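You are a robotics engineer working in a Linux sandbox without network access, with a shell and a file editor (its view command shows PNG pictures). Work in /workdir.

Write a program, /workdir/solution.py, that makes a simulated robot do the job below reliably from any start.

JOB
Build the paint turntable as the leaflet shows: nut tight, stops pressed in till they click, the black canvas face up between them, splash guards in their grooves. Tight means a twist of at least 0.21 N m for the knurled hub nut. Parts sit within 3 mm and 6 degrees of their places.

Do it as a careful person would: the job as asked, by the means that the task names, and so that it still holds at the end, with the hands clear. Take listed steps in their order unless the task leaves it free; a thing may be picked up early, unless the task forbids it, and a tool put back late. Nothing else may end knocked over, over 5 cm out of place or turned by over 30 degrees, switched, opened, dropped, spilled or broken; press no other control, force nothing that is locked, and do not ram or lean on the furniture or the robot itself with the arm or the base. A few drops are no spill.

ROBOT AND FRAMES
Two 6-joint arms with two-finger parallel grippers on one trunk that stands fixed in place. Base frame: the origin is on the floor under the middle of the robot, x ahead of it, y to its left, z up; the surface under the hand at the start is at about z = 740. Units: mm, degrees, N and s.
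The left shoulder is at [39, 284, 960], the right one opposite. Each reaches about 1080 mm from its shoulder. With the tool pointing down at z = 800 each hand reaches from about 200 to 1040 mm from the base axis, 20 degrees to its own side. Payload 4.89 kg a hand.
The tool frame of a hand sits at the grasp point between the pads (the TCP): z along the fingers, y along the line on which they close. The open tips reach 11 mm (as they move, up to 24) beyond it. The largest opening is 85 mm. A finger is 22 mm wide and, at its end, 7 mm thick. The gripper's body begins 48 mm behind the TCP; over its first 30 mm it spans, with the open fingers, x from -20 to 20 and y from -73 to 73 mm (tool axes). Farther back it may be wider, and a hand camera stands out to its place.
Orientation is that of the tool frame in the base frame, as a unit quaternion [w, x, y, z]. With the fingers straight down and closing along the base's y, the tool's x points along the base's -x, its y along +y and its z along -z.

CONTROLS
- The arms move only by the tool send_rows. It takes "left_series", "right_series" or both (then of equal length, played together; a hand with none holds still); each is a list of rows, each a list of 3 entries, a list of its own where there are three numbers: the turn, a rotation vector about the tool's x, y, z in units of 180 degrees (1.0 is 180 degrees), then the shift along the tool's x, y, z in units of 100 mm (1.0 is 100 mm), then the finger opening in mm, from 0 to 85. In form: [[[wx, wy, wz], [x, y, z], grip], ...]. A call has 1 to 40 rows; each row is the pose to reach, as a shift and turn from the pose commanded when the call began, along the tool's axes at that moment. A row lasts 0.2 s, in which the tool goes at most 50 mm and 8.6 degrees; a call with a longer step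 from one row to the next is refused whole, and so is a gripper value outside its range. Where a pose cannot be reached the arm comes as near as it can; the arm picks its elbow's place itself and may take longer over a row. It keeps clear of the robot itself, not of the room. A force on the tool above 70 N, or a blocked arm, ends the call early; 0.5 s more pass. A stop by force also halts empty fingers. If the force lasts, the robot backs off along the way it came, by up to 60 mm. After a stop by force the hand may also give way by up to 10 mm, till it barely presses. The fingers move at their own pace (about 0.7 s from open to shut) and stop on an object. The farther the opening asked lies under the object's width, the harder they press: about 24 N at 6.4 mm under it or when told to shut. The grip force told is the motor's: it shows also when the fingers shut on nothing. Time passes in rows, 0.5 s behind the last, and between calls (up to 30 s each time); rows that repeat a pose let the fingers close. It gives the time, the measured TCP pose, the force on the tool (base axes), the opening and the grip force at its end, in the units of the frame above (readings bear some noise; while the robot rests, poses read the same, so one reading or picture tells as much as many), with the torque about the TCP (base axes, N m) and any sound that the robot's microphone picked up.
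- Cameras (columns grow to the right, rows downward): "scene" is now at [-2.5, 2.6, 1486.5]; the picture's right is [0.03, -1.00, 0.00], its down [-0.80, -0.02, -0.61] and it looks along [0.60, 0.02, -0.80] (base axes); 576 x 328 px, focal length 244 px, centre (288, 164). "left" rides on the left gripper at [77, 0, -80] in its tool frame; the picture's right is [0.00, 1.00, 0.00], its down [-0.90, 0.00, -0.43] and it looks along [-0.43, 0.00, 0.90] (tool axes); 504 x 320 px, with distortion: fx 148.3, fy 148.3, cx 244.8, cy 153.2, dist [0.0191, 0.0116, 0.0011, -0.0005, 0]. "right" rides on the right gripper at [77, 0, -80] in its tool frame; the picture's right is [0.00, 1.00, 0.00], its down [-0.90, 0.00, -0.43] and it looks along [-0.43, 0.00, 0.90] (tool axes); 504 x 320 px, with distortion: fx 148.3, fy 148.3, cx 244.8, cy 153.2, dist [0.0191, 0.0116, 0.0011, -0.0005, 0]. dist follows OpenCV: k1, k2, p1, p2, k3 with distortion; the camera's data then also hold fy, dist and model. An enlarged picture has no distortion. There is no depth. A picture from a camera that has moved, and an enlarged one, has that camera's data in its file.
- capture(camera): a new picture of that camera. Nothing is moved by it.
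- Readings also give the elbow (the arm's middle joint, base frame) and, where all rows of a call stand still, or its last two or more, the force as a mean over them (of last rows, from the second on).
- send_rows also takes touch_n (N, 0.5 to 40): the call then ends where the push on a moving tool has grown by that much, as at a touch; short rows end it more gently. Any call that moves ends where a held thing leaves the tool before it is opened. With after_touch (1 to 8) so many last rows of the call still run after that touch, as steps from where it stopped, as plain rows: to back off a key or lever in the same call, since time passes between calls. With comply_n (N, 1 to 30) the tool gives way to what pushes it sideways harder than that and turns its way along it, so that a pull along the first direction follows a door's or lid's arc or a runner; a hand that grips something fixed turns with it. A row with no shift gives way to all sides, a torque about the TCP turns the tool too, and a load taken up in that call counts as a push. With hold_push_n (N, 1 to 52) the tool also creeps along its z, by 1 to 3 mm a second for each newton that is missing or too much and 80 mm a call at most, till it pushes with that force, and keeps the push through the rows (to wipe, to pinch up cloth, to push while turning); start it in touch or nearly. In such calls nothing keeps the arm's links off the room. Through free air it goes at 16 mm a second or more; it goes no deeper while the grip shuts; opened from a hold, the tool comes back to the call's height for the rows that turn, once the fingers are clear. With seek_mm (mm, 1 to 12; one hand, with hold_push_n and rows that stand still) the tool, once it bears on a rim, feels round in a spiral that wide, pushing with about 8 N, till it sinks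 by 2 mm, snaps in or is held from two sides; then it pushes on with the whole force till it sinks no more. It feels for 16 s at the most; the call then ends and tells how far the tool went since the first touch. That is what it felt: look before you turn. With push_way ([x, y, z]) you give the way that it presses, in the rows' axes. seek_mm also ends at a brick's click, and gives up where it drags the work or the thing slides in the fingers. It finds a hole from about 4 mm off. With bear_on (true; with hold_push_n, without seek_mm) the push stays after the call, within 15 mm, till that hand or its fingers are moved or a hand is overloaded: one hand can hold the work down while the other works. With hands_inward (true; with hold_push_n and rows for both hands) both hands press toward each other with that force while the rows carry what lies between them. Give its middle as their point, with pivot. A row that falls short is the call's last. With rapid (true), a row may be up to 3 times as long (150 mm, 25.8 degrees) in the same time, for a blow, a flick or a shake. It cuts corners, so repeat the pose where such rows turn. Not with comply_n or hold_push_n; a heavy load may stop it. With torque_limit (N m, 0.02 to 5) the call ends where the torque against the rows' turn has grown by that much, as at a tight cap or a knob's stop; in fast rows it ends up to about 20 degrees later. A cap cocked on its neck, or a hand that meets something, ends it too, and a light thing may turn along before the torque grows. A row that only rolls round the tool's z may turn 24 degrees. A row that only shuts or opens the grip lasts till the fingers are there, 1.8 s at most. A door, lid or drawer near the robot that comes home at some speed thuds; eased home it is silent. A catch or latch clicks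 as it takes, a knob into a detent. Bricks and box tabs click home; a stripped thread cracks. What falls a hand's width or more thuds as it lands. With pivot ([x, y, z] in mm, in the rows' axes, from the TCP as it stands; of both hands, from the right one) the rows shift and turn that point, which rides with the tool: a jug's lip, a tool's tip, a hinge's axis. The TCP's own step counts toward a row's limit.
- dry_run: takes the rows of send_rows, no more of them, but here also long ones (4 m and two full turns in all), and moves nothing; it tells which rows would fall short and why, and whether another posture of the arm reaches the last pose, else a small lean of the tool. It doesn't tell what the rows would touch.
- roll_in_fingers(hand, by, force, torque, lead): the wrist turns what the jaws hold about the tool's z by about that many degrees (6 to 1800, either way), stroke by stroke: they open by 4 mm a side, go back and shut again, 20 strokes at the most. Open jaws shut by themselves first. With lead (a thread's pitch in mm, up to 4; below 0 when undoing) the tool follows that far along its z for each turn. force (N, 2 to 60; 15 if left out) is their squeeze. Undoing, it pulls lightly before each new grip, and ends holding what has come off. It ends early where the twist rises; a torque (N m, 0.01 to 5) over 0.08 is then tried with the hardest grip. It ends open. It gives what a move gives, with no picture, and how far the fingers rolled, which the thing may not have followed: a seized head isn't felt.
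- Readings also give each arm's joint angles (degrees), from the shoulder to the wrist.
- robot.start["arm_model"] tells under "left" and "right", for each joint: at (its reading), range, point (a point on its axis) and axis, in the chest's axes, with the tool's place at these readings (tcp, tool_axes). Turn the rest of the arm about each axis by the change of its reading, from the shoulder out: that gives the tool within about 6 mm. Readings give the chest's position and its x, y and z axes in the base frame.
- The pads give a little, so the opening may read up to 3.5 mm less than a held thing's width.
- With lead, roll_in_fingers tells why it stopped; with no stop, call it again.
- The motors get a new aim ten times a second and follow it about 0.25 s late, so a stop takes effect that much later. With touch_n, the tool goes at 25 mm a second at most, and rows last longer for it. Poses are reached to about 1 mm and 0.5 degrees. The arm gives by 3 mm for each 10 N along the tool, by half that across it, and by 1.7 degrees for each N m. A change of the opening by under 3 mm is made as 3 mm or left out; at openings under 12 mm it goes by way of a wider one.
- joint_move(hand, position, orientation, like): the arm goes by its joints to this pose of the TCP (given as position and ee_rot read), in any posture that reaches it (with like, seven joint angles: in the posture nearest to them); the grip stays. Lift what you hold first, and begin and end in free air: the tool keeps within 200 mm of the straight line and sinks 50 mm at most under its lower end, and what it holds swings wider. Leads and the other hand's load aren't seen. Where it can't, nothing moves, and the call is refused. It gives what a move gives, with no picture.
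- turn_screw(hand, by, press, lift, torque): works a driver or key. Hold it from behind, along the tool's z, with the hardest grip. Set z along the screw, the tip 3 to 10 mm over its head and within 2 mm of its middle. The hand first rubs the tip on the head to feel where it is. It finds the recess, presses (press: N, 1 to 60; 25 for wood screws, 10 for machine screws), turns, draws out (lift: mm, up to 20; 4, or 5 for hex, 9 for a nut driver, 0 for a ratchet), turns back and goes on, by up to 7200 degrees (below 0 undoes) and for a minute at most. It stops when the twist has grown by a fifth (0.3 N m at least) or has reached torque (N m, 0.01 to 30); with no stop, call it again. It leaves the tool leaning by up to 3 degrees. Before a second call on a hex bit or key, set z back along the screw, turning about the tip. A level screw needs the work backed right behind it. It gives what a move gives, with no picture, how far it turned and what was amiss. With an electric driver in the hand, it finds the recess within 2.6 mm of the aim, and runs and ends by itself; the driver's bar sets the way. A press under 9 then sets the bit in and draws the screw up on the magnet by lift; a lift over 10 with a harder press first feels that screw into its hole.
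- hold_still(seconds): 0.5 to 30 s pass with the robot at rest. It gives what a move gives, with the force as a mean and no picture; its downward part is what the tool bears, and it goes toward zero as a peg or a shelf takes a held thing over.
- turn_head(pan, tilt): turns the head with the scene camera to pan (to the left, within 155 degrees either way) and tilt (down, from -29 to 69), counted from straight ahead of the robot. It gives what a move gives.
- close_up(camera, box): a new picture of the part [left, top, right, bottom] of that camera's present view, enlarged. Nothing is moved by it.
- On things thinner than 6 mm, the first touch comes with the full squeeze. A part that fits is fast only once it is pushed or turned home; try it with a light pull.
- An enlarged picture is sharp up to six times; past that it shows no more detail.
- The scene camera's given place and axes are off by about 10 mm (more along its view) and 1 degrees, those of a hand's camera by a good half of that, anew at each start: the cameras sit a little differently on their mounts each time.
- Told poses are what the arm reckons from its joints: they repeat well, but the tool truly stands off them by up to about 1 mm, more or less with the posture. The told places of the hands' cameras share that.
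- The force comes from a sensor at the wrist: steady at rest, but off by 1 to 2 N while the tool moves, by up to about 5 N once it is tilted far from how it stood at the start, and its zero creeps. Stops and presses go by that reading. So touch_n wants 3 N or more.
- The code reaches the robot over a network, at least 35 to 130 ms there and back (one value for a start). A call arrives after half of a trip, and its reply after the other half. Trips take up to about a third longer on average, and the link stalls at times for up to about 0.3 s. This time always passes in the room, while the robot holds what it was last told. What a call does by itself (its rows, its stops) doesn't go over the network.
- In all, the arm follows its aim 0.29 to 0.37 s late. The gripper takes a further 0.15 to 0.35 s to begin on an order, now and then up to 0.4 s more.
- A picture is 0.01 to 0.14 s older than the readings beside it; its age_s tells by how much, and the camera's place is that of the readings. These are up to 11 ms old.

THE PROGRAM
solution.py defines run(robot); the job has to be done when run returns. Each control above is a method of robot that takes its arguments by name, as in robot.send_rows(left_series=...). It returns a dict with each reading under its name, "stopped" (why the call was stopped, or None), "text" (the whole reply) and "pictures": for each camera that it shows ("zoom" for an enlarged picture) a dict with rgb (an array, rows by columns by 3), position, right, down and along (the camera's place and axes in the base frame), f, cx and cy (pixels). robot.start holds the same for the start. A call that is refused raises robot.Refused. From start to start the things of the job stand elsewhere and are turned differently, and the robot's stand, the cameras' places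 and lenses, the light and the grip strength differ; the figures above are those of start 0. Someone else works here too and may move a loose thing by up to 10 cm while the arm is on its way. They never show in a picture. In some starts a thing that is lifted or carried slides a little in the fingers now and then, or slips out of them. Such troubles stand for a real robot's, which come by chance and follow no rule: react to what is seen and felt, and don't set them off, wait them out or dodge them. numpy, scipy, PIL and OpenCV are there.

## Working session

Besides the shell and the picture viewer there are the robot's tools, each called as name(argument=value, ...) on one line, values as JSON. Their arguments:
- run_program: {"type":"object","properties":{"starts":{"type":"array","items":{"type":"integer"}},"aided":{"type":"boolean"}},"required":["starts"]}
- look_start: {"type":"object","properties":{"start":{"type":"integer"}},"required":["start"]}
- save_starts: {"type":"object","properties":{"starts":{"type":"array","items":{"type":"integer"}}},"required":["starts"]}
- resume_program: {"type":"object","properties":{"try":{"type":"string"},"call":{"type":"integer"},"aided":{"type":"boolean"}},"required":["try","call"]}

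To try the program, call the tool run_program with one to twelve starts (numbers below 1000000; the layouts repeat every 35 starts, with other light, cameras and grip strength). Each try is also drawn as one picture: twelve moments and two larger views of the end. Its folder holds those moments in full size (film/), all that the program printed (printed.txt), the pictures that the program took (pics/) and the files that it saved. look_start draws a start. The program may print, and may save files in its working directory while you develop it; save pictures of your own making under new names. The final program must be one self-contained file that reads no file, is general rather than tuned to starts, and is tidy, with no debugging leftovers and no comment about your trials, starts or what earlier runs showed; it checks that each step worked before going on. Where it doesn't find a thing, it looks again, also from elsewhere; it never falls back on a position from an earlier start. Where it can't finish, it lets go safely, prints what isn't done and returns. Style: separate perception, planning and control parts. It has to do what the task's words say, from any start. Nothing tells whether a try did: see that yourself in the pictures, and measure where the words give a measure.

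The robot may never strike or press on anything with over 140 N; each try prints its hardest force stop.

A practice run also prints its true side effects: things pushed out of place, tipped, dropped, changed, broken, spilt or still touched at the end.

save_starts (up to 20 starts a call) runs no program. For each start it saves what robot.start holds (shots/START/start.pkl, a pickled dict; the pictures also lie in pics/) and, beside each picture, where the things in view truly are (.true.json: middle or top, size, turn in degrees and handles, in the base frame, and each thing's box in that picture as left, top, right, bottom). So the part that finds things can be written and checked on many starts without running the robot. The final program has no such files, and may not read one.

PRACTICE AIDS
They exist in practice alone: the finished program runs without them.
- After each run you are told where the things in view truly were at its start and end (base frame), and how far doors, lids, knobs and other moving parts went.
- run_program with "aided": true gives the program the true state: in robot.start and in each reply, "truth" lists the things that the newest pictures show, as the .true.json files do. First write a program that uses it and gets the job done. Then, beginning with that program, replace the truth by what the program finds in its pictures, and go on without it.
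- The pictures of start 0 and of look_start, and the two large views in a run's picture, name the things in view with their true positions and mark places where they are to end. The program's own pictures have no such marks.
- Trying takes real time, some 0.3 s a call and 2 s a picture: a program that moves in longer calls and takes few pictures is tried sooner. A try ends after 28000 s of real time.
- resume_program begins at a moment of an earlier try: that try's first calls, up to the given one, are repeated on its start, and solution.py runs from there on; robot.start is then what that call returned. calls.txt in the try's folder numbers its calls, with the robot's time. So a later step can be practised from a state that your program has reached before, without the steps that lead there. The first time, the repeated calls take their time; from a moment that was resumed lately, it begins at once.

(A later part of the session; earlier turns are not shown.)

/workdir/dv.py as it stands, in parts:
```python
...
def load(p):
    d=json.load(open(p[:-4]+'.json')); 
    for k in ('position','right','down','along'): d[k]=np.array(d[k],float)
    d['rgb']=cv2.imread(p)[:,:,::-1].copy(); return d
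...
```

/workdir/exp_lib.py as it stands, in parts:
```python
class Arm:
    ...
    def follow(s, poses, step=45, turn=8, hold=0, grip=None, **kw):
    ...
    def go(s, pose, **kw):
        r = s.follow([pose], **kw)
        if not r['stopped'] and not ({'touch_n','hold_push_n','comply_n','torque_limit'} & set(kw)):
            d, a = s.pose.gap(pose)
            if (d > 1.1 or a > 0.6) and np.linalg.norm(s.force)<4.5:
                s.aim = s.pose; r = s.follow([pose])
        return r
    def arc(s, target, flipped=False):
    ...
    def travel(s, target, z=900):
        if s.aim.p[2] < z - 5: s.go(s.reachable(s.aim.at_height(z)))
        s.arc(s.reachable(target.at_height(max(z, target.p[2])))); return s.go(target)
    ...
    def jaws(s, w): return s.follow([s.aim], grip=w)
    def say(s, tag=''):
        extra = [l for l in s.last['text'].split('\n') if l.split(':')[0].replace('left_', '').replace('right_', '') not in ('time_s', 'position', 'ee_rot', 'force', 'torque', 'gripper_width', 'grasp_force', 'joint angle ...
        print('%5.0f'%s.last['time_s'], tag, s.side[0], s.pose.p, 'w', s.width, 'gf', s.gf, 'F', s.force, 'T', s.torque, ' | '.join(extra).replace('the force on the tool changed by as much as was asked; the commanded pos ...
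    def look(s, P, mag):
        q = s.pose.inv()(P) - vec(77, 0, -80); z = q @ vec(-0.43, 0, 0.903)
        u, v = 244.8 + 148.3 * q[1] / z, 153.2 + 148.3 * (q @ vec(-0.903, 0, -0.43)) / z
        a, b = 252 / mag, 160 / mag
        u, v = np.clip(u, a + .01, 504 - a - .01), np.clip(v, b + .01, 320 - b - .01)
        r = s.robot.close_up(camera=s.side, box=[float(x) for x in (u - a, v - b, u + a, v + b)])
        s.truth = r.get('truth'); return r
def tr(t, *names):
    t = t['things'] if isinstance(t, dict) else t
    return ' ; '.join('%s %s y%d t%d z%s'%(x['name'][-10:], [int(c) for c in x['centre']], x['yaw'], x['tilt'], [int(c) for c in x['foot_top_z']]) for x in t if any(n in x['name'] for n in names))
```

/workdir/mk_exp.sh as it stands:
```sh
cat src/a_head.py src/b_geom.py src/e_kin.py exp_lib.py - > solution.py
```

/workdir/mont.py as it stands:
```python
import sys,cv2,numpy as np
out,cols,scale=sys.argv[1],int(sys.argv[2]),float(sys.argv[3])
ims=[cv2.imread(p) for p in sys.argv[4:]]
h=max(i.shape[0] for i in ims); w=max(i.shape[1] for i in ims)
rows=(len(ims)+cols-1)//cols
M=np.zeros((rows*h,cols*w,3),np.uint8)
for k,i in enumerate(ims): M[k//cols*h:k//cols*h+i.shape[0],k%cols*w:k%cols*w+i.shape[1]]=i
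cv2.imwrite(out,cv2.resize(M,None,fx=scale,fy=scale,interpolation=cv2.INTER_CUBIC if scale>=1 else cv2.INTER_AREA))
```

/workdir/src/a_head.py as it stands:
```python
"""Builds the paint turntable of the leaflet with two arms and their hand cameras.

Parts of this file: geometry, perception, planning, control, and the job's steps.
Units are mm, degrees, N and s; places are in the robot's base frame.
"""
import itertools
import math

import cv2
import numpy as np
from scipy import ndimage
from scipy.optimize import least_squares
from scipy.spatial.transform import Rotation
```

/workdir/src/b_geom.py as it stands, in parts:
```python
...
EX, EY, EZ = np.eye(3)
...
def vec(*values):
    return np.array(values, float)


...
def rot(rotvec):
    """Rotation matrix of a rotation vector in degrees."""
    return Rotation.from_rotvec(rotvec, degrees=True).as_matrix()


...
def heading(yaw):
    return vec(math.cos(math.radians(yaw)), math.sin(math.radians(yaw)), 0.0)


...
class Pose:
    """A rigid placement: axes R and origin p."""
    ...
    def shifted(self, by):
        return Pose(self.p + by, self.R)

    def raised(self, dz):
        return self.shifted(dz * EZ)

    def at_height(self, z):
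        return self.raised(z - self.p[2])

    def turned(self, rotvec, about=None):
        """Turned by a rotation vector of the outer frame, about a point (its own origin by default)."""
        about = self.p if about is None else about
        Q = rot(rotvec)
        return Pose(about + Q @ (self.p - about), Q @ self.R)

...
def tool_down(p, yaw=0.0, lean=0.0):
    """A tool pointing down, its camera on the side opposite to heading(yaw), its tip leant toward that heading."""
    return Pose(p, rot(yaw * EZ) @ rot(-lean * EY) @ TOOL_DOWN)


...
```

```bash
cd /workdir && P=runs/018_start18/pics; ls $P/*zoom.png | tail -18 | tr '\n' ' '; python3 mont.py v/a.png 3 1.1 $(ls $P/*zoom.png | tail -18 | head -9)
```

```text
runs/018_start18/pics/306_zoom.png runs/018_start18/pics/307_zoom.png runs/018_start18/pics/312_zoom.png runs/018_start18/pics/313_zoom.png runs/018_start18/pics/314_zoom.png runs/018_start18/pics/318_zoom.png runs/018_start18/pics/319_zoom.png runs/018_start18/pics/322_zoom.png runs/018_start18/pics/327_zoom.png runs/018_start18/pics/331_zoom.png runs/018_start18/pics/335_zoom.png runs/018_start18/pics/339_zoom.png runs/018_start18/pics/344_zoom.png runs/018_start18/pics/349_zoom.png runs/018_start18/pics/353_zoom.png runs/018_start18/pics/357_zoom.png runs/018_start18/pics/361_zoom.png runs/018_start18/pics/367_zoom.png 
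```

View /workdir/v/a.png

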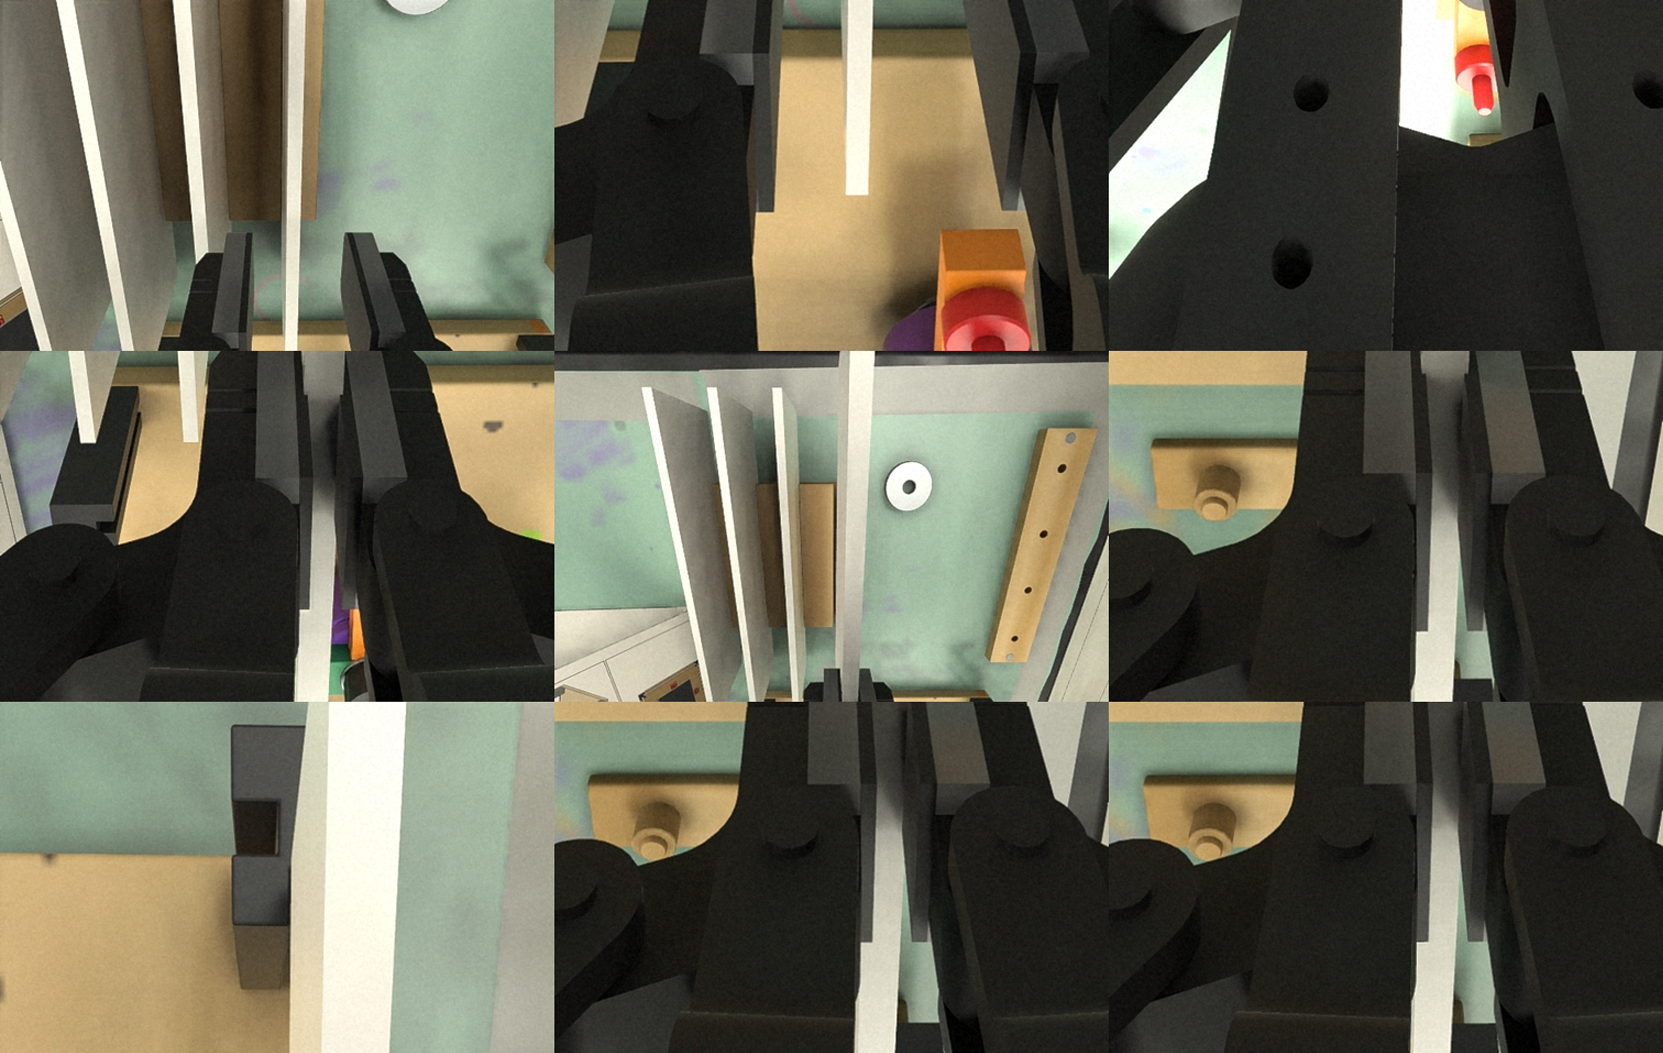

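```bash
cd /workdir && sh mk_exp.sh <<'E'
def level_tool(p,yaw,pitch,side):
    z=heading(yaw); y=EZ*side; R=np.c_[np.cross(y,z),y,z]
    return Pose(p,rot(pitch*np.cross(EZ,z))@R)
def run(robot):
    L,R=Arm(robot,'left'),Arm(robot,'right'); L.grip=32; R.grip=48
    S=vec(655,-10.5,0)
    def spin(a0,a1):
        P=lambda a: tool_down(S+94*heading(a)+[0,0,797+24.5],a-180)
        L.grip=36; L.travel(P(a0).raised(45)); L.look(S+94*heading(a0)+[0,0,806],4); L.go(P(a0),step=5,touch_n=4); L.jaws(28)
        L.follow([P(a) for a in np.linspace(a0,a1,16)[1:]],hold=2); L.say('spun'); L.jaws(36); L.go(L.aim.raised(45),step=10); L.look(S+[0,0,806],2); print(tr(L.truth,'cross','canv'))
    spin(92,50)
    sd=-1
    tip=vec(976-50,72+75-20,789)
    t=level_tool([0,0,0],-70,12,sd); t.p=tip-t.R[:,2]*20+[0,0,4]
    back=t.shifted(-45*heading(-70))
    L.grip=52; L.go(L.aim.at_height(950)); L.arc(back.raised(130)); L.look(tip,2); L.go(back,step=15,touch_n=8); L.say('back'); L.look(tip,3)
    L.go(t,step=5,touch_n=5); L.say('in'); L.look(tip,3); L.jaws(10); L.say('grip'); L.look(tip,3); print(tr(L.truth,'primed'))
    L.go(t.raised(40),step=5); L.say('up'); L.look(tip+[50,-50,40],1.5); print(tr(L.truth,'primed'))
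    L.go(t.raised(160),step=20)
    mid=level_tool([780,130,970],-70,24,sd); L.follow([mid,level_tool([720,100,970],-110,24,sd)],step=25,turn=3); L.say('mid')
    L.go(level_tool([660,70,880],-110,0,sd),step=25,turn=3); L.say('over'); L.look(L.pose([0,0,60]),1.3); print(tr(L.truth,'primed','cross'))
    print(L.q, L.pose.R)
E
```

```text
(no output)
```

resume_program(try="017_start18", call=260, aided=true)

```text
start 18: the program ran to its end; ended at 566 s after 30 calls; force stops 0; side effects: wj spin canvas is still touched; picture: runs/019_start18/film.png
truly, at the start (base frame, mm): turntable base middle [655.0, -10.0, 783.0], turned 180.0 degrees; wide washer middle [841.0, 121.0, 759.0], turned 180.0 degrees; wide washer middle [841.0, 49.0, 759.0], turned 180.0 degrees; thrust bearing middle [351.0, 44.0, 745.0], turned -15.0 degrees; turntable hub middle [452.0, 41.0, 768.0], turned 106.0 degrees; orange cross arm middle [939.0, -91.0, 747.0], turned 4.0 degrees; green cross arm middle [990.0, -38.0, 747.0], turned 180.0 degrees; black primed canvas middle [975.0, 70.0, 789.0], turned 180.0 degrees; splash guard middle [360.0, -53.0, 793.0], turned 180.0 degrees; splash guard middle [360.0, -88.0, 793.0], turned 180.0 degrees; splash guard middle [360.0, -123.0, 793.0], turned 180.0 degrees; splash guard middle [360.0, -158.0, 793.0], turned 180.0 degrees; knurled hub nut middle [262.0, 43.0, 747.0], turned 0.0 degrees; canvas stop middle [446.0, 135.0, 761.0], turned 180.0 degrees; canvas stop middle [392.0, 135.0, 761.0], turned 180.0 degrees; canvas stop middle [338.0, 135.0, 761.0], turned 180.0 degrees
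truly, at the end (base frame, mm): turntable base middle [655.0, -10.0, 783.0], turned 180.0 degrees; wide washer middle [655.0, -11.0, 758.0], turned 180.0 degrees; wide washer middle [655.0, -11.0, 807.0], turned 142.0 degrees; thrust bearing middle [299.0, 9.0, 745.0], turned -18.0 degrees; turntable hub middle [655.0, -11.0, 797.0], turned 49.0 degrees; orange cross arm middle [655.0, -11.0, 799.0], turned -41.0 degrees; green cross arm middle [655.0, -11.0, 799.0], turned 51.0 degrees; black primed canvas middle [656.0, -26.0, 880.0], turned 141.0 degrees; splash guard middle [360.0, -53.0, 793.0], turned 180.0 degrees; splash guard middle [360.0, -88.0, 793.0], turned 180.0 degrees; splash guard middle [360.0, -123.0, 793.0], turned 180.0 degrees; splash guard middle [360.0, -158.0, 793.0], turned 180.0 degrees; knurled hub nut middle [655.0, -11.0, 815.0], turned -55.0 degrees; canvas stop middle [717.0, -64.0, 813.0], turned 140.0 degrees; canvas stop middle [707.0, 52.0, 815.0], turned 138.0 degrees; canvas stop middle [594.0, 42.0, 814.0], turned 140.0 degrees
  533 spun l [715.3  61.7 821.2] w 27.6 gf 0.2 F [-0.1  0.5 -0.2] T [-0.06 -0.02  0.  ] 
 cross arm [655, -11, 799] y-41 t0 z[792, 806] ;  cross arm [655, -11, 799] y51 t0 z[792, 806] ; med canvas [976, 72, 789] y-180 t0 z[780, 798] ; anvas stop [717, -64, 813] y140 t0 z[796, 830] ; anvas stop [707, 52, 815] y138 t0 z[797, 832] ; anvas stop [594, 42, 814] y140 t0 z[797, 831] ; anvas stop [604, -74, 813] y139 t0 z[796, 830]
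  548 back l [904.5 187.2 796.9] w 51.6 gf 0.0 F [-1.   1.4 -0.9] T [-0.11  0.01  0.09] 
  551 in l [919.3 144.8 796.9] w 51.6 gf 0.0 F [-0.9  2.2 -1. ] T [-0.14  0.    0.04] 
  553 grip l [918.8 145.  797.7] w 17.2 gf 20.1 F [-1.2  1.3  0.9] T [-0.5  -0.13 -0.07] 
med canvas [978, 70, 792] y-179 t2 z[779, 805]
  555 up l [919.7 145.  836.9] w 14.8 gf 15.3 F [-1.2  1.6 -2.4] T [-0.1   0.04  0.07] 
med canvas [978, 71, 819] y-179 t12 z[791, 847]
  563 mid l [719.9  98.5 971.3] w 14.8 gf 15.7 F [-0.6  2.1 -1.9] T [-0.09  0.1   0.23] 
  566 over l [659.5  69.7 879.5] w 14.8 gf 14.8 F [-0.5  2.4 -2.3] T [-0.01  0.18  0.23] 
 cross arm [655, -11, 799] y-41 t0 z[792, 806] ;  cross arm [655, -11, 799] y51 t0 z[792, 806] ; med canvas [656, -26, 880] y141 t0 z[870, 889]
[ -0.9  56.3  67.2  33.5  21.  -89.9] [[-9.38949524e-01 -1.39292351e-03 -3.44052107e-01]
 [ 3.44052107e-01  2.47163870e-04 -9.38950524e-01]
 [ 1.39292351e-03 -9.99998999e-01  2.47163870e-04]]
```

```bash
cd /workdir && P=runs/019_start18/pics; python3 mont.py v/a.png 3 1.1 $(ls $P/*zoom.png | tail -8) runs/019_start18/film/$(ls runs/019_start18/film | tail -3 | head -1); ls runs/019_start18/film
```

```text
00_517s.png
01_517s.png
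02_517s.png
03_548s.png
04_548s.png
05_548s.png
06_548s.png
07_548s.png
08_548s.png
09_566s.png
10_566s.png
11_566s.png
```

View /workdir/v/a.png

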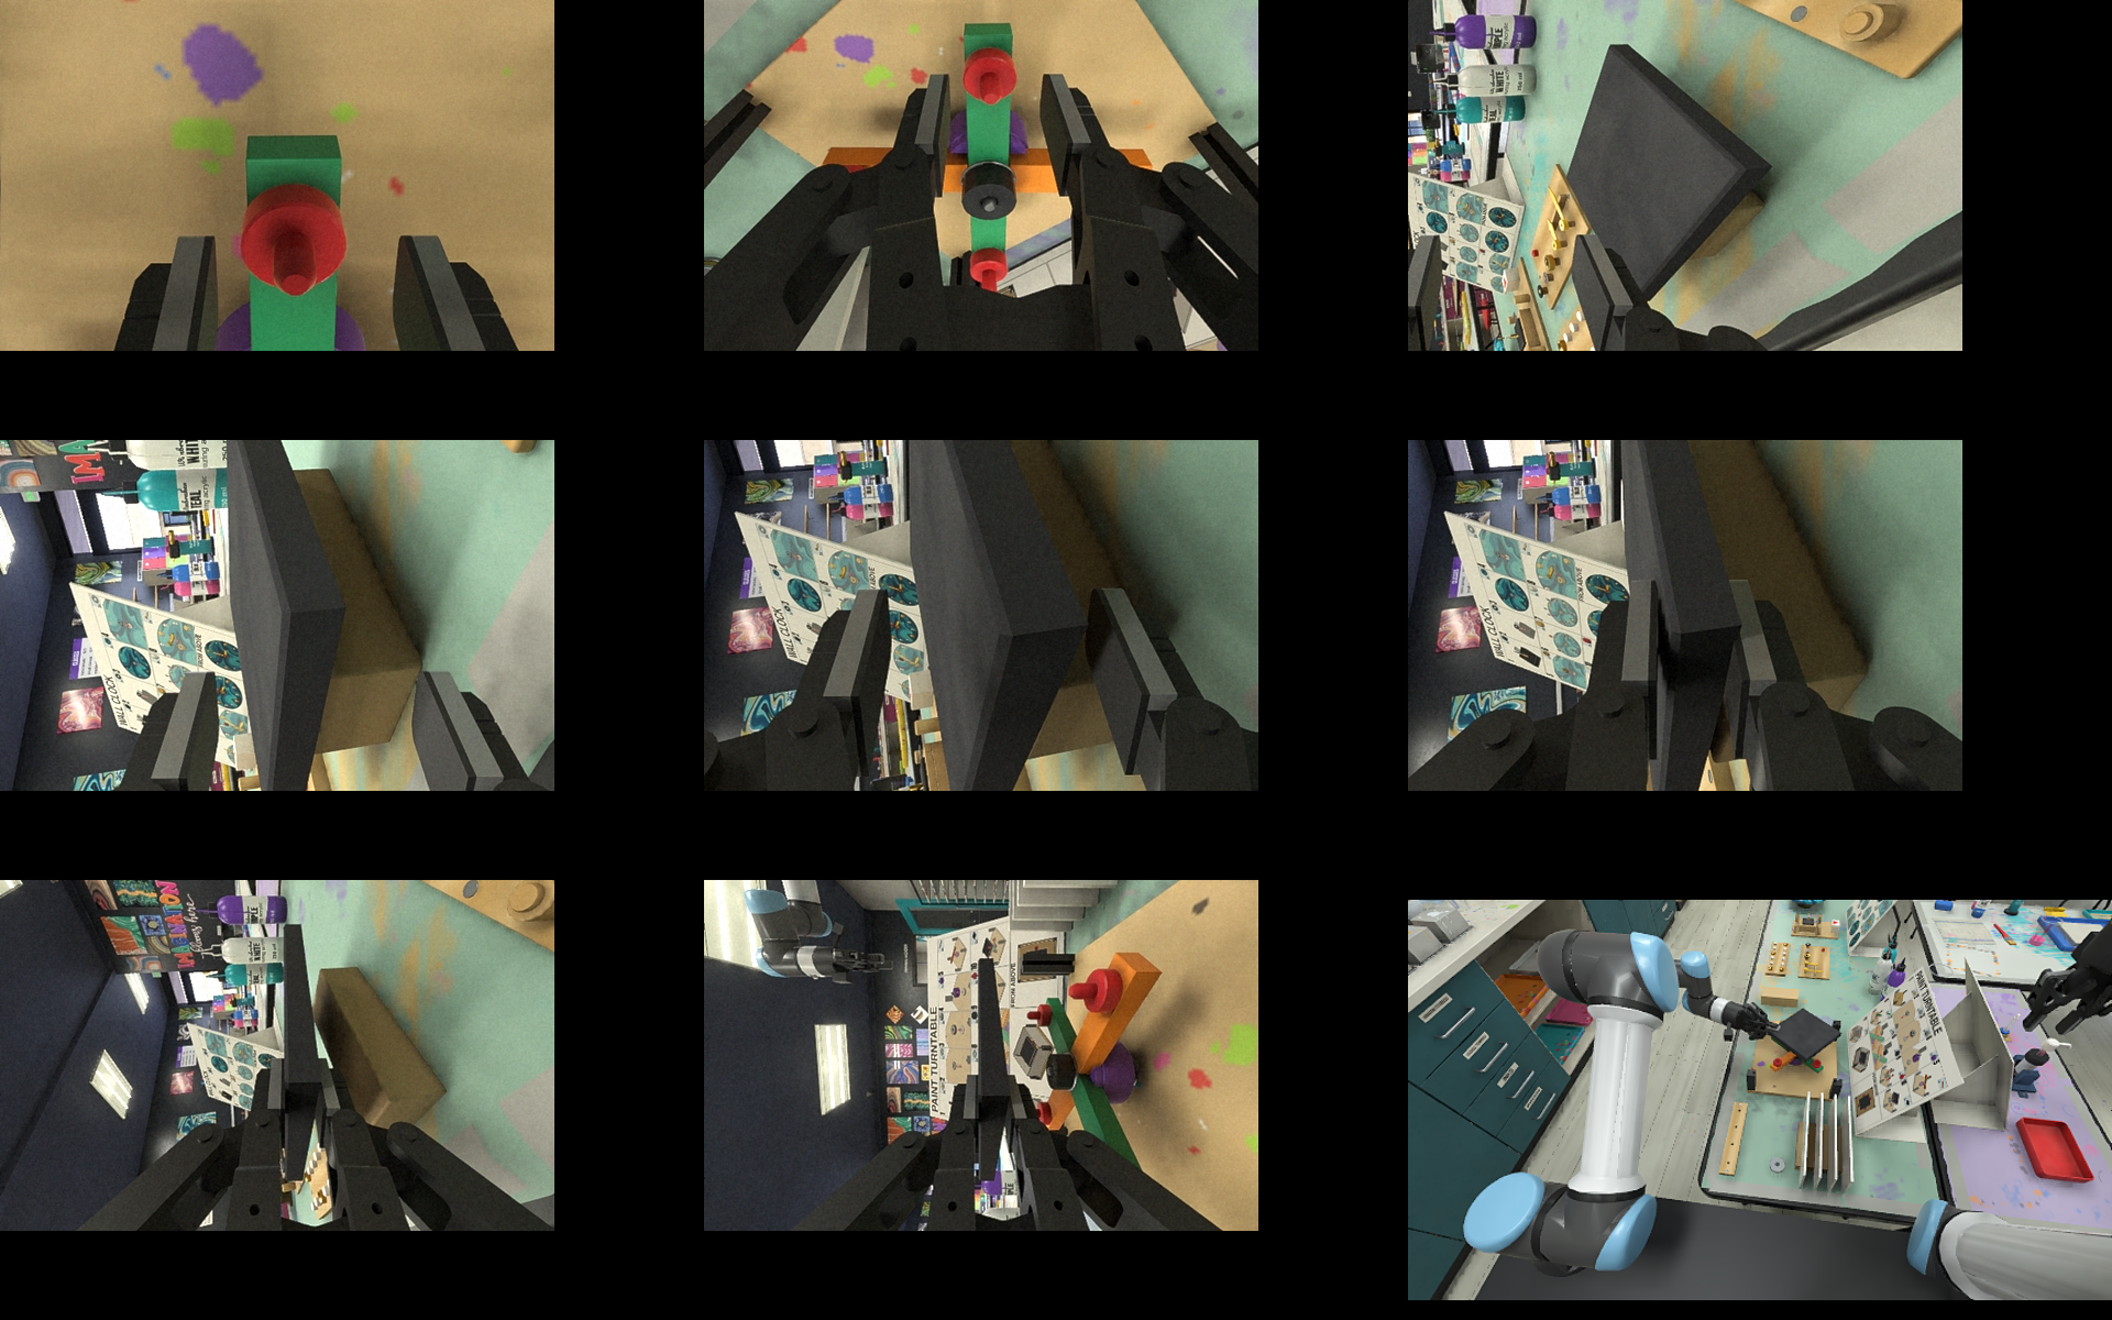

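```bash
cd /workdir && tail -1 runs/019_start18/calls.txt; sh mk_exp.sh <<'E'
def run(robot):
    L,R=Arm(robot,'left'),Arm(robot,'right'); L.grip=0; R.grip=85
    S=vec(655,-10.5,0)
    L.jaws(0); L.say('grip')
    t=L.pose.turned([0,0,-0.8],vec(656,-26,0)).shifted([-0.5,15.3,0])
    L.go(t.raised(-32),step=10)
    R.travel(tool_down([700,-60,930],30),z=1000); R.look(S+[0,0,850],2);print(tr(R.truth,'primed','stop'))
    L.go(t.raised(-60),step=2,touch_n=3); L.say('down'); R.look(S+[0,0,830],2);print(tr(R.truth,'primed','stop','e hub'))
    L.jaws(30); L.say('open'); R.look(S+[0,0,830],2);print(tr(R.truth,'primed','stop','e hub'))
    L.go(L.aim.shifted(-45*heading(-110)),step=5,touch_n=4); L.say('out'); L.go(L.aim.raised(130)); R.look(S+[0,0,830],2);print(tr(R.truth,'primed','stop','e hub'))
    R.travel(tool_down([450,-420,1150]),z=1000)
    L.arc(tool_down([660,100,950]))
    def spin(a0,a1):
        P=lambda a: tool_down(S+94*heading(a)+[0,0,797+24.5],a-180)
        L.grip=36; L.travel(P(a0).raised(45)); L.look(S+94*heading(a0)+[0,0,806],4); L.go(P(a0),step=5,touch_n=4); L.jaws(28)
        L.follow([P(a) for a in np.linspace(a0,a1,16)[1:]],hold=2); L.say('spun'); L.jaws(36); L.go(L.aim.raised(45),step=10); L.look(S+[0,0,806],2); print(tr(L.truth,'cross','canv'))
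    spin(50.5,90)
E
```

```text
290 566.0 s close_up
```

resume_program(try="019_start18", call=290, aided=true)

```text
start 18: the program ran to its end; ended at 612 s after 32 calls; force stops 0; side effects: none; picture: runs/020_start18/film.png
truly, at the start (base frame, mm): turntable base middle [655.0, -10.0, 783.0], turned 180.0 degrees; wide washer middle [841.0, 121.0, 759.0], turned 180.0 degrees; wide washer middle [841.0, 49.0, 759.0], turned 180.0 degrees; thrust bearing middle [351.0, 44.0, 745.0], turned -15.0 degrees; turntable hub middle [452.0, 41.0, 768.0], turned 106.0 degrees; orange cross arm middle [939.0, -91.0, 747.0], turned 4.0 degrees; green cross arm middle [990.0, -38.0, 747.0], turned 180.0 degrees; black primed canvas middle [975.0, 70.0, 789.0], turned 180.0 degrees; splash guard middle [360.0, -53.0, 793.0], turned 180.0 degrees; splash guard middle [360.0, -88.0, 793.0], turned 180.0 degrees; splash guard middle [360.0, -123.0, 793.0], turned 180.0 degrees; splash guard middle [360.0, -158.0, 793.0], turned 180.0 degrees; knurled hub nut middle [262.0, 43.0, 747.0], turned 0.0 degrees; canvas stop middle [446.0, 135.0, 761.0], turned 180.0 degrees; canvas stop middle [392.0, 135.0, 761.0], turned 180.0 degrees; canvas stop middle [338.0, 135.0, 761.0], turned 180.0 degrees
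truly, at the end (base frame, mm): turntable base middle [655.0, -10.0, 783.0], turned 180.0 degrees; wide washer middle [654.0, -10.0, 807.0], turned 180.0 degrees; thrust bearing middle [299.0, 9.0, 745.0], turned -18.0 degrees; turntable hub middle [654.0, -10.0, 797.0], turned 87.0 degrees; orange cross arm middle [654.0, -10.0, 799.0], turned -3.0 degrees; green cross arm middle [654.0, -10.0, 799.0], turned 89.0 degrees; black primed canvas middle [655.0, -10.0, 826.0], turned 178.0 degrees; splash guard middle [360.0, -53.0, 793.0], turned 180.0 degrees; splash guard middle [360.0, -88.0, 793.0], turned 180.0 degrees; splash guard middle [360.0, -123.0, 793.0], turned 180.0 degrees; splash guard middle [360.0, -158.0, 793.0], turned 180.0 degrees; knurled hub nut middle [654.0, -10.0, 815.0], turned -17.0 degrees; canvas stop middle [735.0, -15.0, 813.0], turned 178.0 degrees; canvas stop middle [656.0, 71.0, 814.0], turned 176.0 degrees; canvas stop middle [573.0, -6.0, 813.0], turned 177.0 degrees; canvas stop middle [652.0, -91.0, 813.0], turned 176.0 degrees
  567 grip l [659.3  69.9 879.2] w 14.0 gf 27.8 F [-0.7  2.7 -2.1] T [0.02 0.17 0.29] 
med canvas [657, -11, 847] y140 t0 z[837, 857] ; anvas stop [717, -64, 813] y140 t0 z[796, 830] ; anvas stop [707, 52, 815] y138 t0 z[797, 832] ; anvas stop [594, 42, 814] y140 t0 z[797, 831] ; anvas stop [604, -74, 813] y139 t0 z[796, 830]
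  576 down l [660.4  85.4 823.9] w 14.0 gf 27.9 F [-0.9  2.4 -0.8] T [-0.14  0.2   0.31] stopped in row 14 (left hand): touch
ntable hub [655, -11, 797] y49 t0 z[768, 826] ; med canvas [657, -11, 824] y140 t0 z[815, 833] ; anvas stop [717, -64, 813] y140 t0 z[796, 830] ; anvas stop [707, 52, 814] y138 t0 z[797, 831] ; anvas stop [594, 42, 814] y140 t0 z[796, 831] ; anvas stop [604, -73, 814] y139 t0 z[797, 831]
  578 open l [660.4  85.4 823.9] w 30.4 gf 0.1 F [-0.9  2.  -1.3] T [-0.12  0.19  0.31] 
ntable hub [655, -11, 797] y49 t0 z[768, 825] ; med canvas [657, -11, 826] y140 t0 z[816, 836] ; anvas stop [717, -64, 813] y140 t0 z[796, 830] ; anvas stop [707, 52, 814] y138 t0 z[797, 832] ; anvas stop [594, 42, 814] y140 t0 z[797, 831] ; anvas stop [604, -74, 813] y139 t0 z[796, 830]
  580 out l [676.4 127.9 824.2] w 30.4 gf 0.1 F [-1.3  1.8 -1.3] T [-0.11  0.16  0.28] 
ntable hub [655, -11, 797] y49 t0 z[768, 825] ; med canvas [657, -11, 826] y140 t0 z[816, 836] ; anvas stop [717, -64, 813] y140 t0 z[796, 830] ; anvas stop [707, 52, 814] y138 t0 z[797, 832] ; anvas stop [594, 42, 814] y140 t0 z[797, 831] ; anvas stop [604, -74, 813] y139 t0 z[796, 830]
  608 spun l [654.4  84.3 822.4] w 28.1 gf 0.2 F [ 0.5 -0.3 -0.5] T [0.07 0.05 0.02] 
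 cross arm [654, -10, 799] y-3 t0 z[792, 806] ;  cross arm [654, -10, 799] y89 t0 z[792, 806] ; med canvas [655, -10, 826] y178 t0 z[816, 836] ; anvas stop [735, -15, 813] y178 t0 z[796, 830] ; anvas stop [656, 71, 814] y176 t0 z[797, 832] ; anvas stop [573, -6, 813] y177 t0 z[796, 830] ; anvas stop [652, -91, 813] y176 t0 z[796, 830]
```

```bash
cd /workdir && P=runs/012_start18/pics; python3 mont.py v/a.png 3 1.25 $P/016_zoom.png $P/029_zoom.png $P/034_zoom.png $P/039_zoom.png $P/045_zoom.png $P/051_zoom.png $P/056_zoom.png $P/061_zoom.png $P/067_zoom.png;  python3 mont.py v/b.png 3 1.25 $P/078_zoom.png $P/083_zoom.png $P/089_zoom.png $P/092_zoom.png $P/096_zoom.png $P/103_zoom.png $P/108_zoom.png $P/115_zoom.png $P/122_zoom.png
```

```text
(no output)
```

View /workdir/v/a.png

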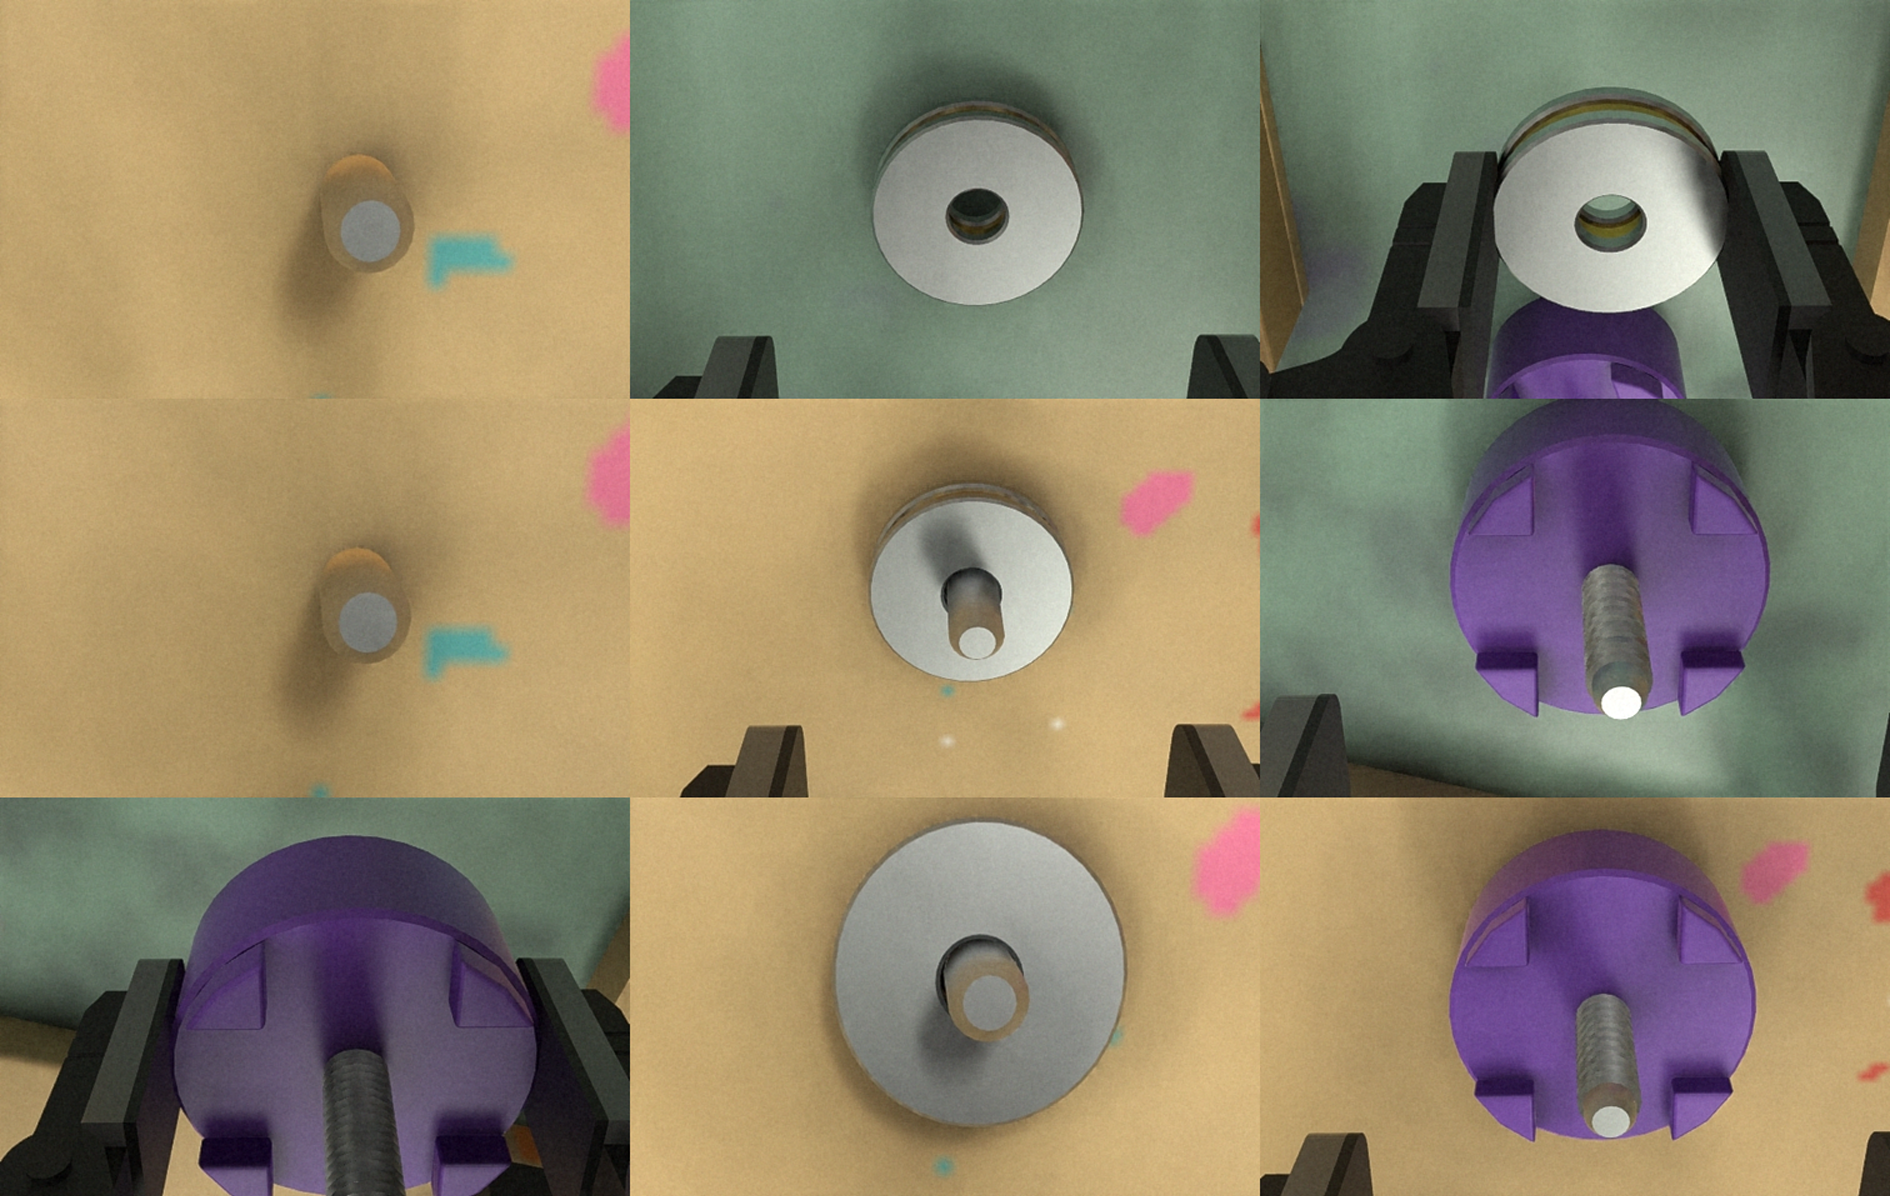

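View /workdir/v/b.png

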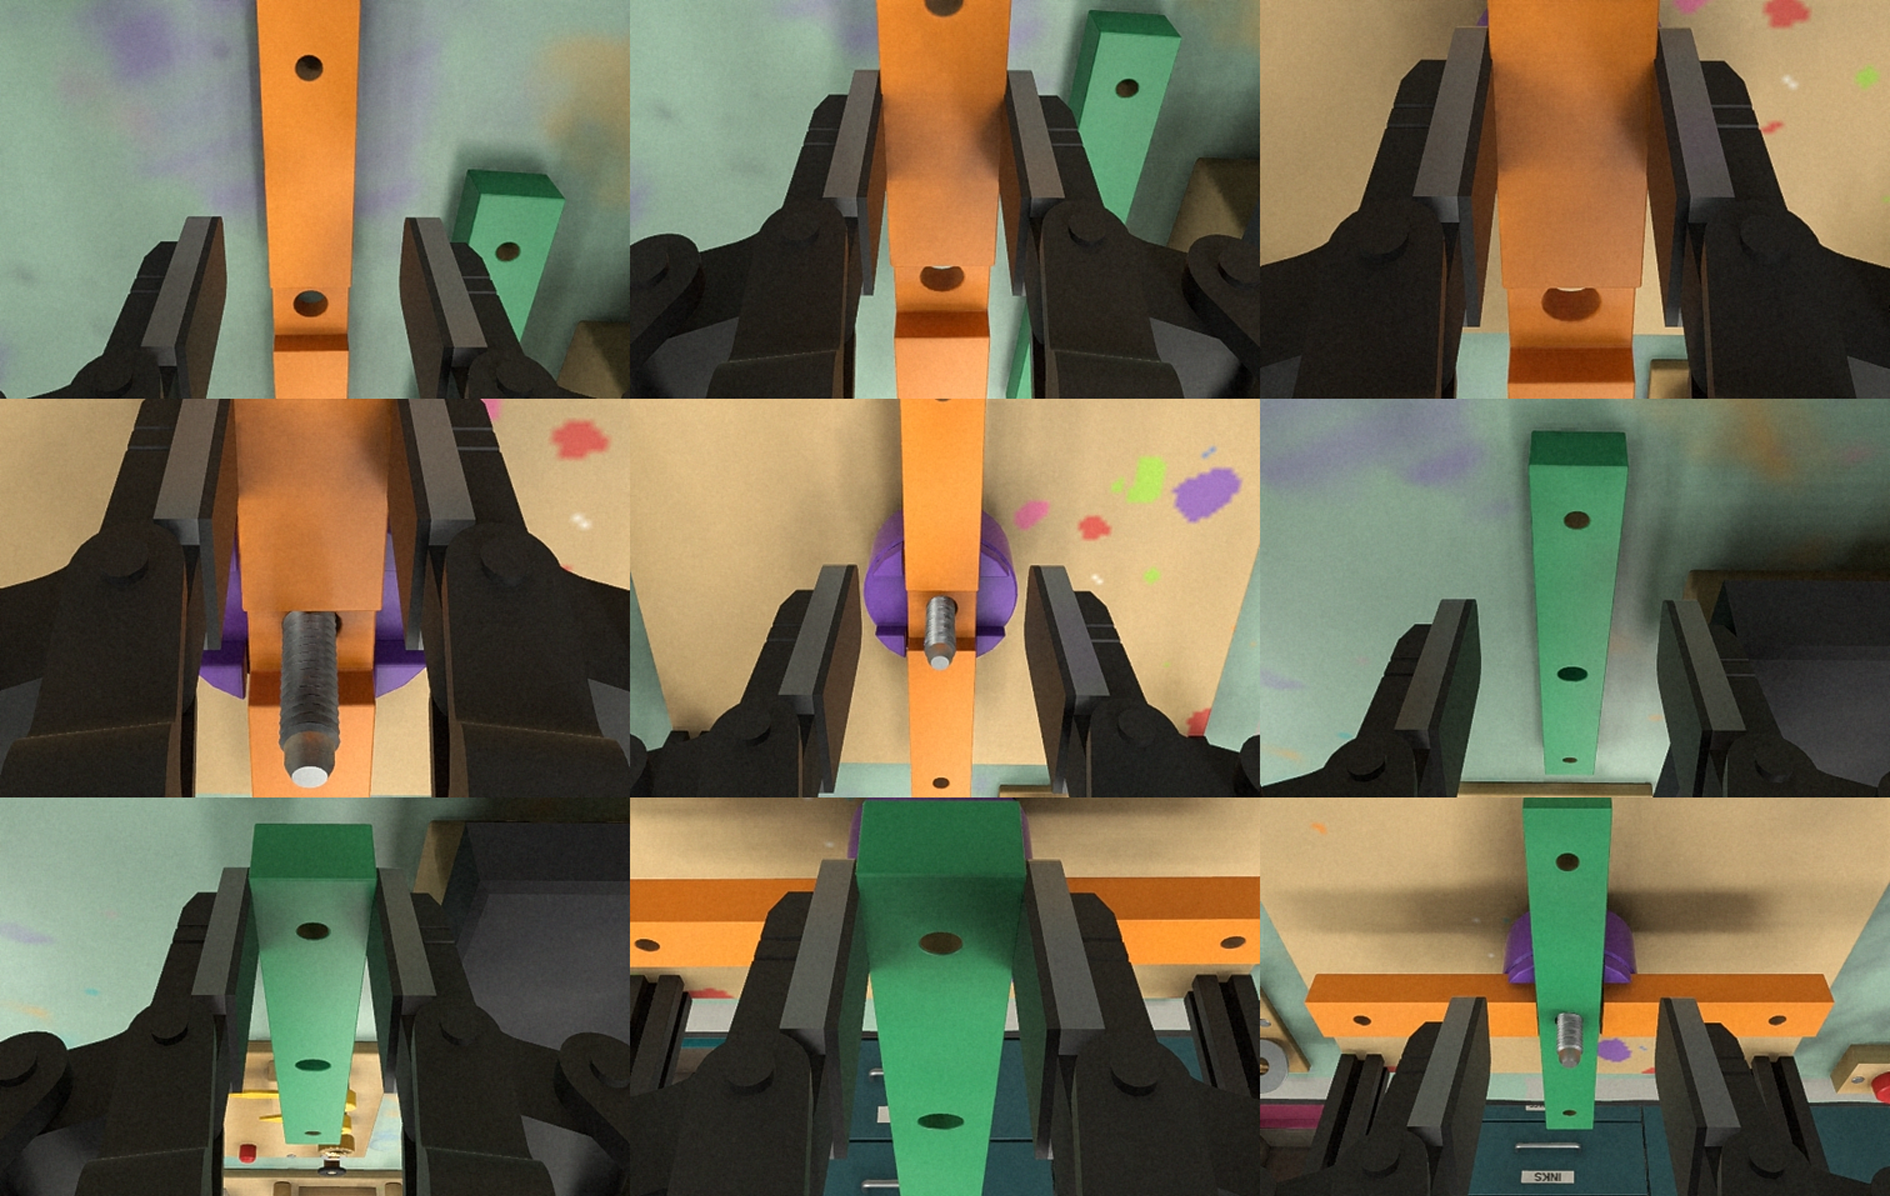

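```bash
cd /workdir && python3 - <<'E'
import pickle,os
for s in sorted(int(x) for x in os.listdir('shots')):
    d=pickle.load(open(f'shots/{s}/start.pkl','rb'))
    print(s,d['left_position'],d['right_position'],d['head pan, tilt'],d['left_ee_rot'],d['left_gripper_width'],d['pictures']['scene']['f'],d['pictures']['left']['f'],d['pictures']['left']['cx'],d['pictures']['left']['cy'],d['chest position'])
print(d.keys(), d['pictures']['left'].keys(), d['pictures']['scene'].keys())
E
sh mk_exp.sh <<'E'
def run(robot):
    L,R=Arm(robot,'left'),Arm(robot,'right')
    T=robot.start['truth']; T=T['things'] if isinstance(T,dict) else T
    b=[t for t in T if t['name']=='turntable base'][0]; S=vec(*b['centre'][:2],0)
    R.go(R.aim.at_height(max(1150,R.aim.p[2]))); R.arc(tool_down([400,-450,1150])); L.arc(tool_down([400,450,1050]))
    c=robot.capture(camera='scene')['pictures']['scene']
    def uv(P):
        d=P-np.array(c['position']); z=d@c['along']; return c['cx']+c['f']*(d@c['right'])/z, c['cy']+c['f']*(d@c['down'])/z
    for P,m in ((S+[0,-100,800],2),(S+[0,0,780],5),(S+[-290,-20,760],3),(S+[280,-20,760],4)):
        u,v=uv(P); a,bb=288/m,164/m; u,v=np.clip(u,a+.01,576-a-.01),np.clip(v,bb+.01,328-bb-.01)
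        robot.close_up(camera='scene',box=[float(x) for x in (u-a,v-bb,u+a,v+bb)])
    for A,zp in ((L,1000),(R,1050)):
        A.travel(tool_down(S+[30,0,1020]),z=1020 if A is L else 1150); A.look(S+[0,0,790],1.8)
        if A is L:
            A.go(tool_down(S+[-270,-40,1020])); A.look(S+[-300,-40,745],1.8)
            A.go(tool_down(S+[170,-20,1000],-10,20)); A.look(S+[320,-40,745],2.2)
        sg=1 if A is L else -1
        A.go(tool_down(S+[0,0,1020])); A.go(tool_down(S+30*heading(-90)+[0,0,1020],-90)); A.look(S+[0,0,790],1.8)
        for yaw in (-110,-20,70):
            A.go(tool_down(S+10*heading(yaw)+[0,0,865],yaw)); A.look(S+[0,0,780],6); A.say()
        A.go(A.aim.at_height(1020 if A is L else 1150))
        if A is L: L.arc(tool_down([400,450,1050]))
E
```

```text
0 [519.2, 211.7, 1002.7] [552.5, -282.0, 1081.8] [1.8, 52.8] [0.0, 0.001, 1.0, 0.0] 85.0 244.5 148.3 244.8 153.2 [0.1, -0.1, 960.0]
1 [542.0, 142.7, 1012.5] [498.3, -385.4, 1007.9] [-5.7, 51.9] [-0.001, 0.0, 1.0, 0.0] 85.3 219.4 148.3 244.8 153.2 [-0.2, 0.0, 960.1]
2 [550.1, 110.9, 1064.5] [471.9, -302.2, 986.9] [-2.2, 53.8] [0.001, 0.0, 1.0, 0.0] 85.2 217.4 148.3 244.8 153.2 [-0.0, 0.0, 959.9]
3 [612.0, 158.4, 1020.9] [560.3, -320.2, 985.4] [-14.0, 52.0] [0.0, 0.0, 1.0, 0.0] 85.2 263.2 148.3 244.8 153.2 [0.1, 0.1, 960.0]
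5 [553.9, 84.4, 1021.5] [563.9, -329.0, 1043.6] [-4.1, 52.8] [0.0, 0.0, 1.0, 0.0] 85.1 257.2 148.3 244.8 153.2 [-0.0, 0.2, 960.0]
6 [617.2, 291.0, 1013.3] [611.7, -211.3, 1090.3] [-10.6, 55.7] [0.001, 0.0, 1.0, 0.0] 85.3 200.5 148.3 244.8 153.2 [-0.1, -0.0, 959.9]
7 [541.9, 144.6, 1065.2] [574.0, -251.1, 1024.3] [3.4, 54.3] [0.0, 0.0, 1.0, 0.0] 85.0 199.3 148.3 244.8 153.2 [-0.1, -0.2, 960.1]
8 [602.0, 158.3, 1042.4] [467.3, -310.0, 997.7] [-12.3, 53.7] [0.0, 0.002, 1.0, 0.0] 85.1 205.8 148.3 244.8 153.2 [0.1, 0.2, 960.1]
9 [644.6, 59.5, 1002.2] [522.2, -444.1, 1045.4] [-15.9, 51.4] [0.001, 0.0, 1.0, 0.001] 85.0 231.9 148.3 244.8 153.2 [-0.0, -0.0, 959.8]
10 [551.3, 102.5, 1001.3] [666.5, -335.3, 1092.0] [-6.6, 51.2] [0.0, 0.0, 1.0, 0.0] 85.3 269.3 148.3 244.8 153.2 [-0.0, 0.1, 960.0]
11 [513.6, 225.7, 1094.0] [520.7, -207.7, 1004.8] [0.3, 53.7] [0.002, 0.001, 1.0, -0.001] 85.0 255.5 148.3 244.8 153.2 [0.1, -0.0, 960.0]
12 [617.1, 448.9, 1016.4] [670.5, -230.8, 987.2] [9.0, 54.6] [0.001, 0.0, 1.0, 0.0] 85.2 257.6 148.3 244.8 153.2 [0.1, -0.0, 960.0]
13 [530.7, 181.0, 1020.4] [598.1, -385.3, 1068.4] [-17.8, 54.1] [0.0, 0.0, 1.0, 0.001] 85.1 219.7 148.3 244.8 153.2 [-0.1, -0.2, 960.0]
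14 [686.3, 382.0, 1045.6] [629.5, -142.0, 1061.5] [13.9, 54.8] [0.001, 0.001, 1.0, 0.0] 85.2 247.7 148.3 244.8 153.2 [0.1, 0.1, 960.0]
15 [546.8, 372.2, 1015.2] [544.8, -128.5, 1028.4] [11.8, 54.8] [0.0, 0.0, 1.0, 0.0] 85.1 223.5 148.3 244.8 153.2 [0.0, 0.1, 960.0]
16 [510.0, 232.3, 1063.8] [645.3, -141.3, 997.1] [3.4, 53.3] [-0.001, 0.001, 1.0, 0.0] 85.0 222.4 148.3 244.8 153.2 [-0.1, -0.0, 960.0]
17 [586.6, 281.8, 1074.5] [556.2, -259.9, 1036.9] [-4.7, 51.6] [0.0, 0.0, 1.0, 0.0] 85.1 223.8 148.3 244.8 153.2 [-0.0, -0.1, 960.0]
18 [668.1, 351.8, 992.3] [533.3, -173.6, 1046.6] [7.7, 55.3] [-0.001, 0.0, 1.0, 0.0] 85.2 247.0 148.3 244.8 153.2 [0.1, 0.1, 959.9]
19 [636.0, 246.5, 1003.7] [670.3, -258.1, 1045.5] [-6.6, 51.4] [0.0, 0.0, 1.0, 0.0] 85.2 207.4 148.3 244.8 153.2 [0.1, 0.1, 959.9]
dict_keys(['stopped', 'text', 'time_s', 'left_position', 'left_ee_rot', 'left_force', 'left_torque', 'left_gripper_width', 'left_grasp_force', 'left_joint angles', 'left_elbow', 'right_position', 'right_ee_rot', 'right_force', 'right_torque', 'right_gripper_width', 'right_grasp_force', 'right_joint angles', 'right_elbow', 'chest position', 'chest axes', 'head pan, tilt', 'pictures', 'arm_model']) dict_keys(['position', 'right', 'down', 'along', 'f', 'cx', 'cy', 'fy', 'dist', 'model', 'age_s', 'rgb']) dict_keys(['position', 'right', 'down', 'along', 'f', 'cx', 'cy', 'age_s', 'rgb'])
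```

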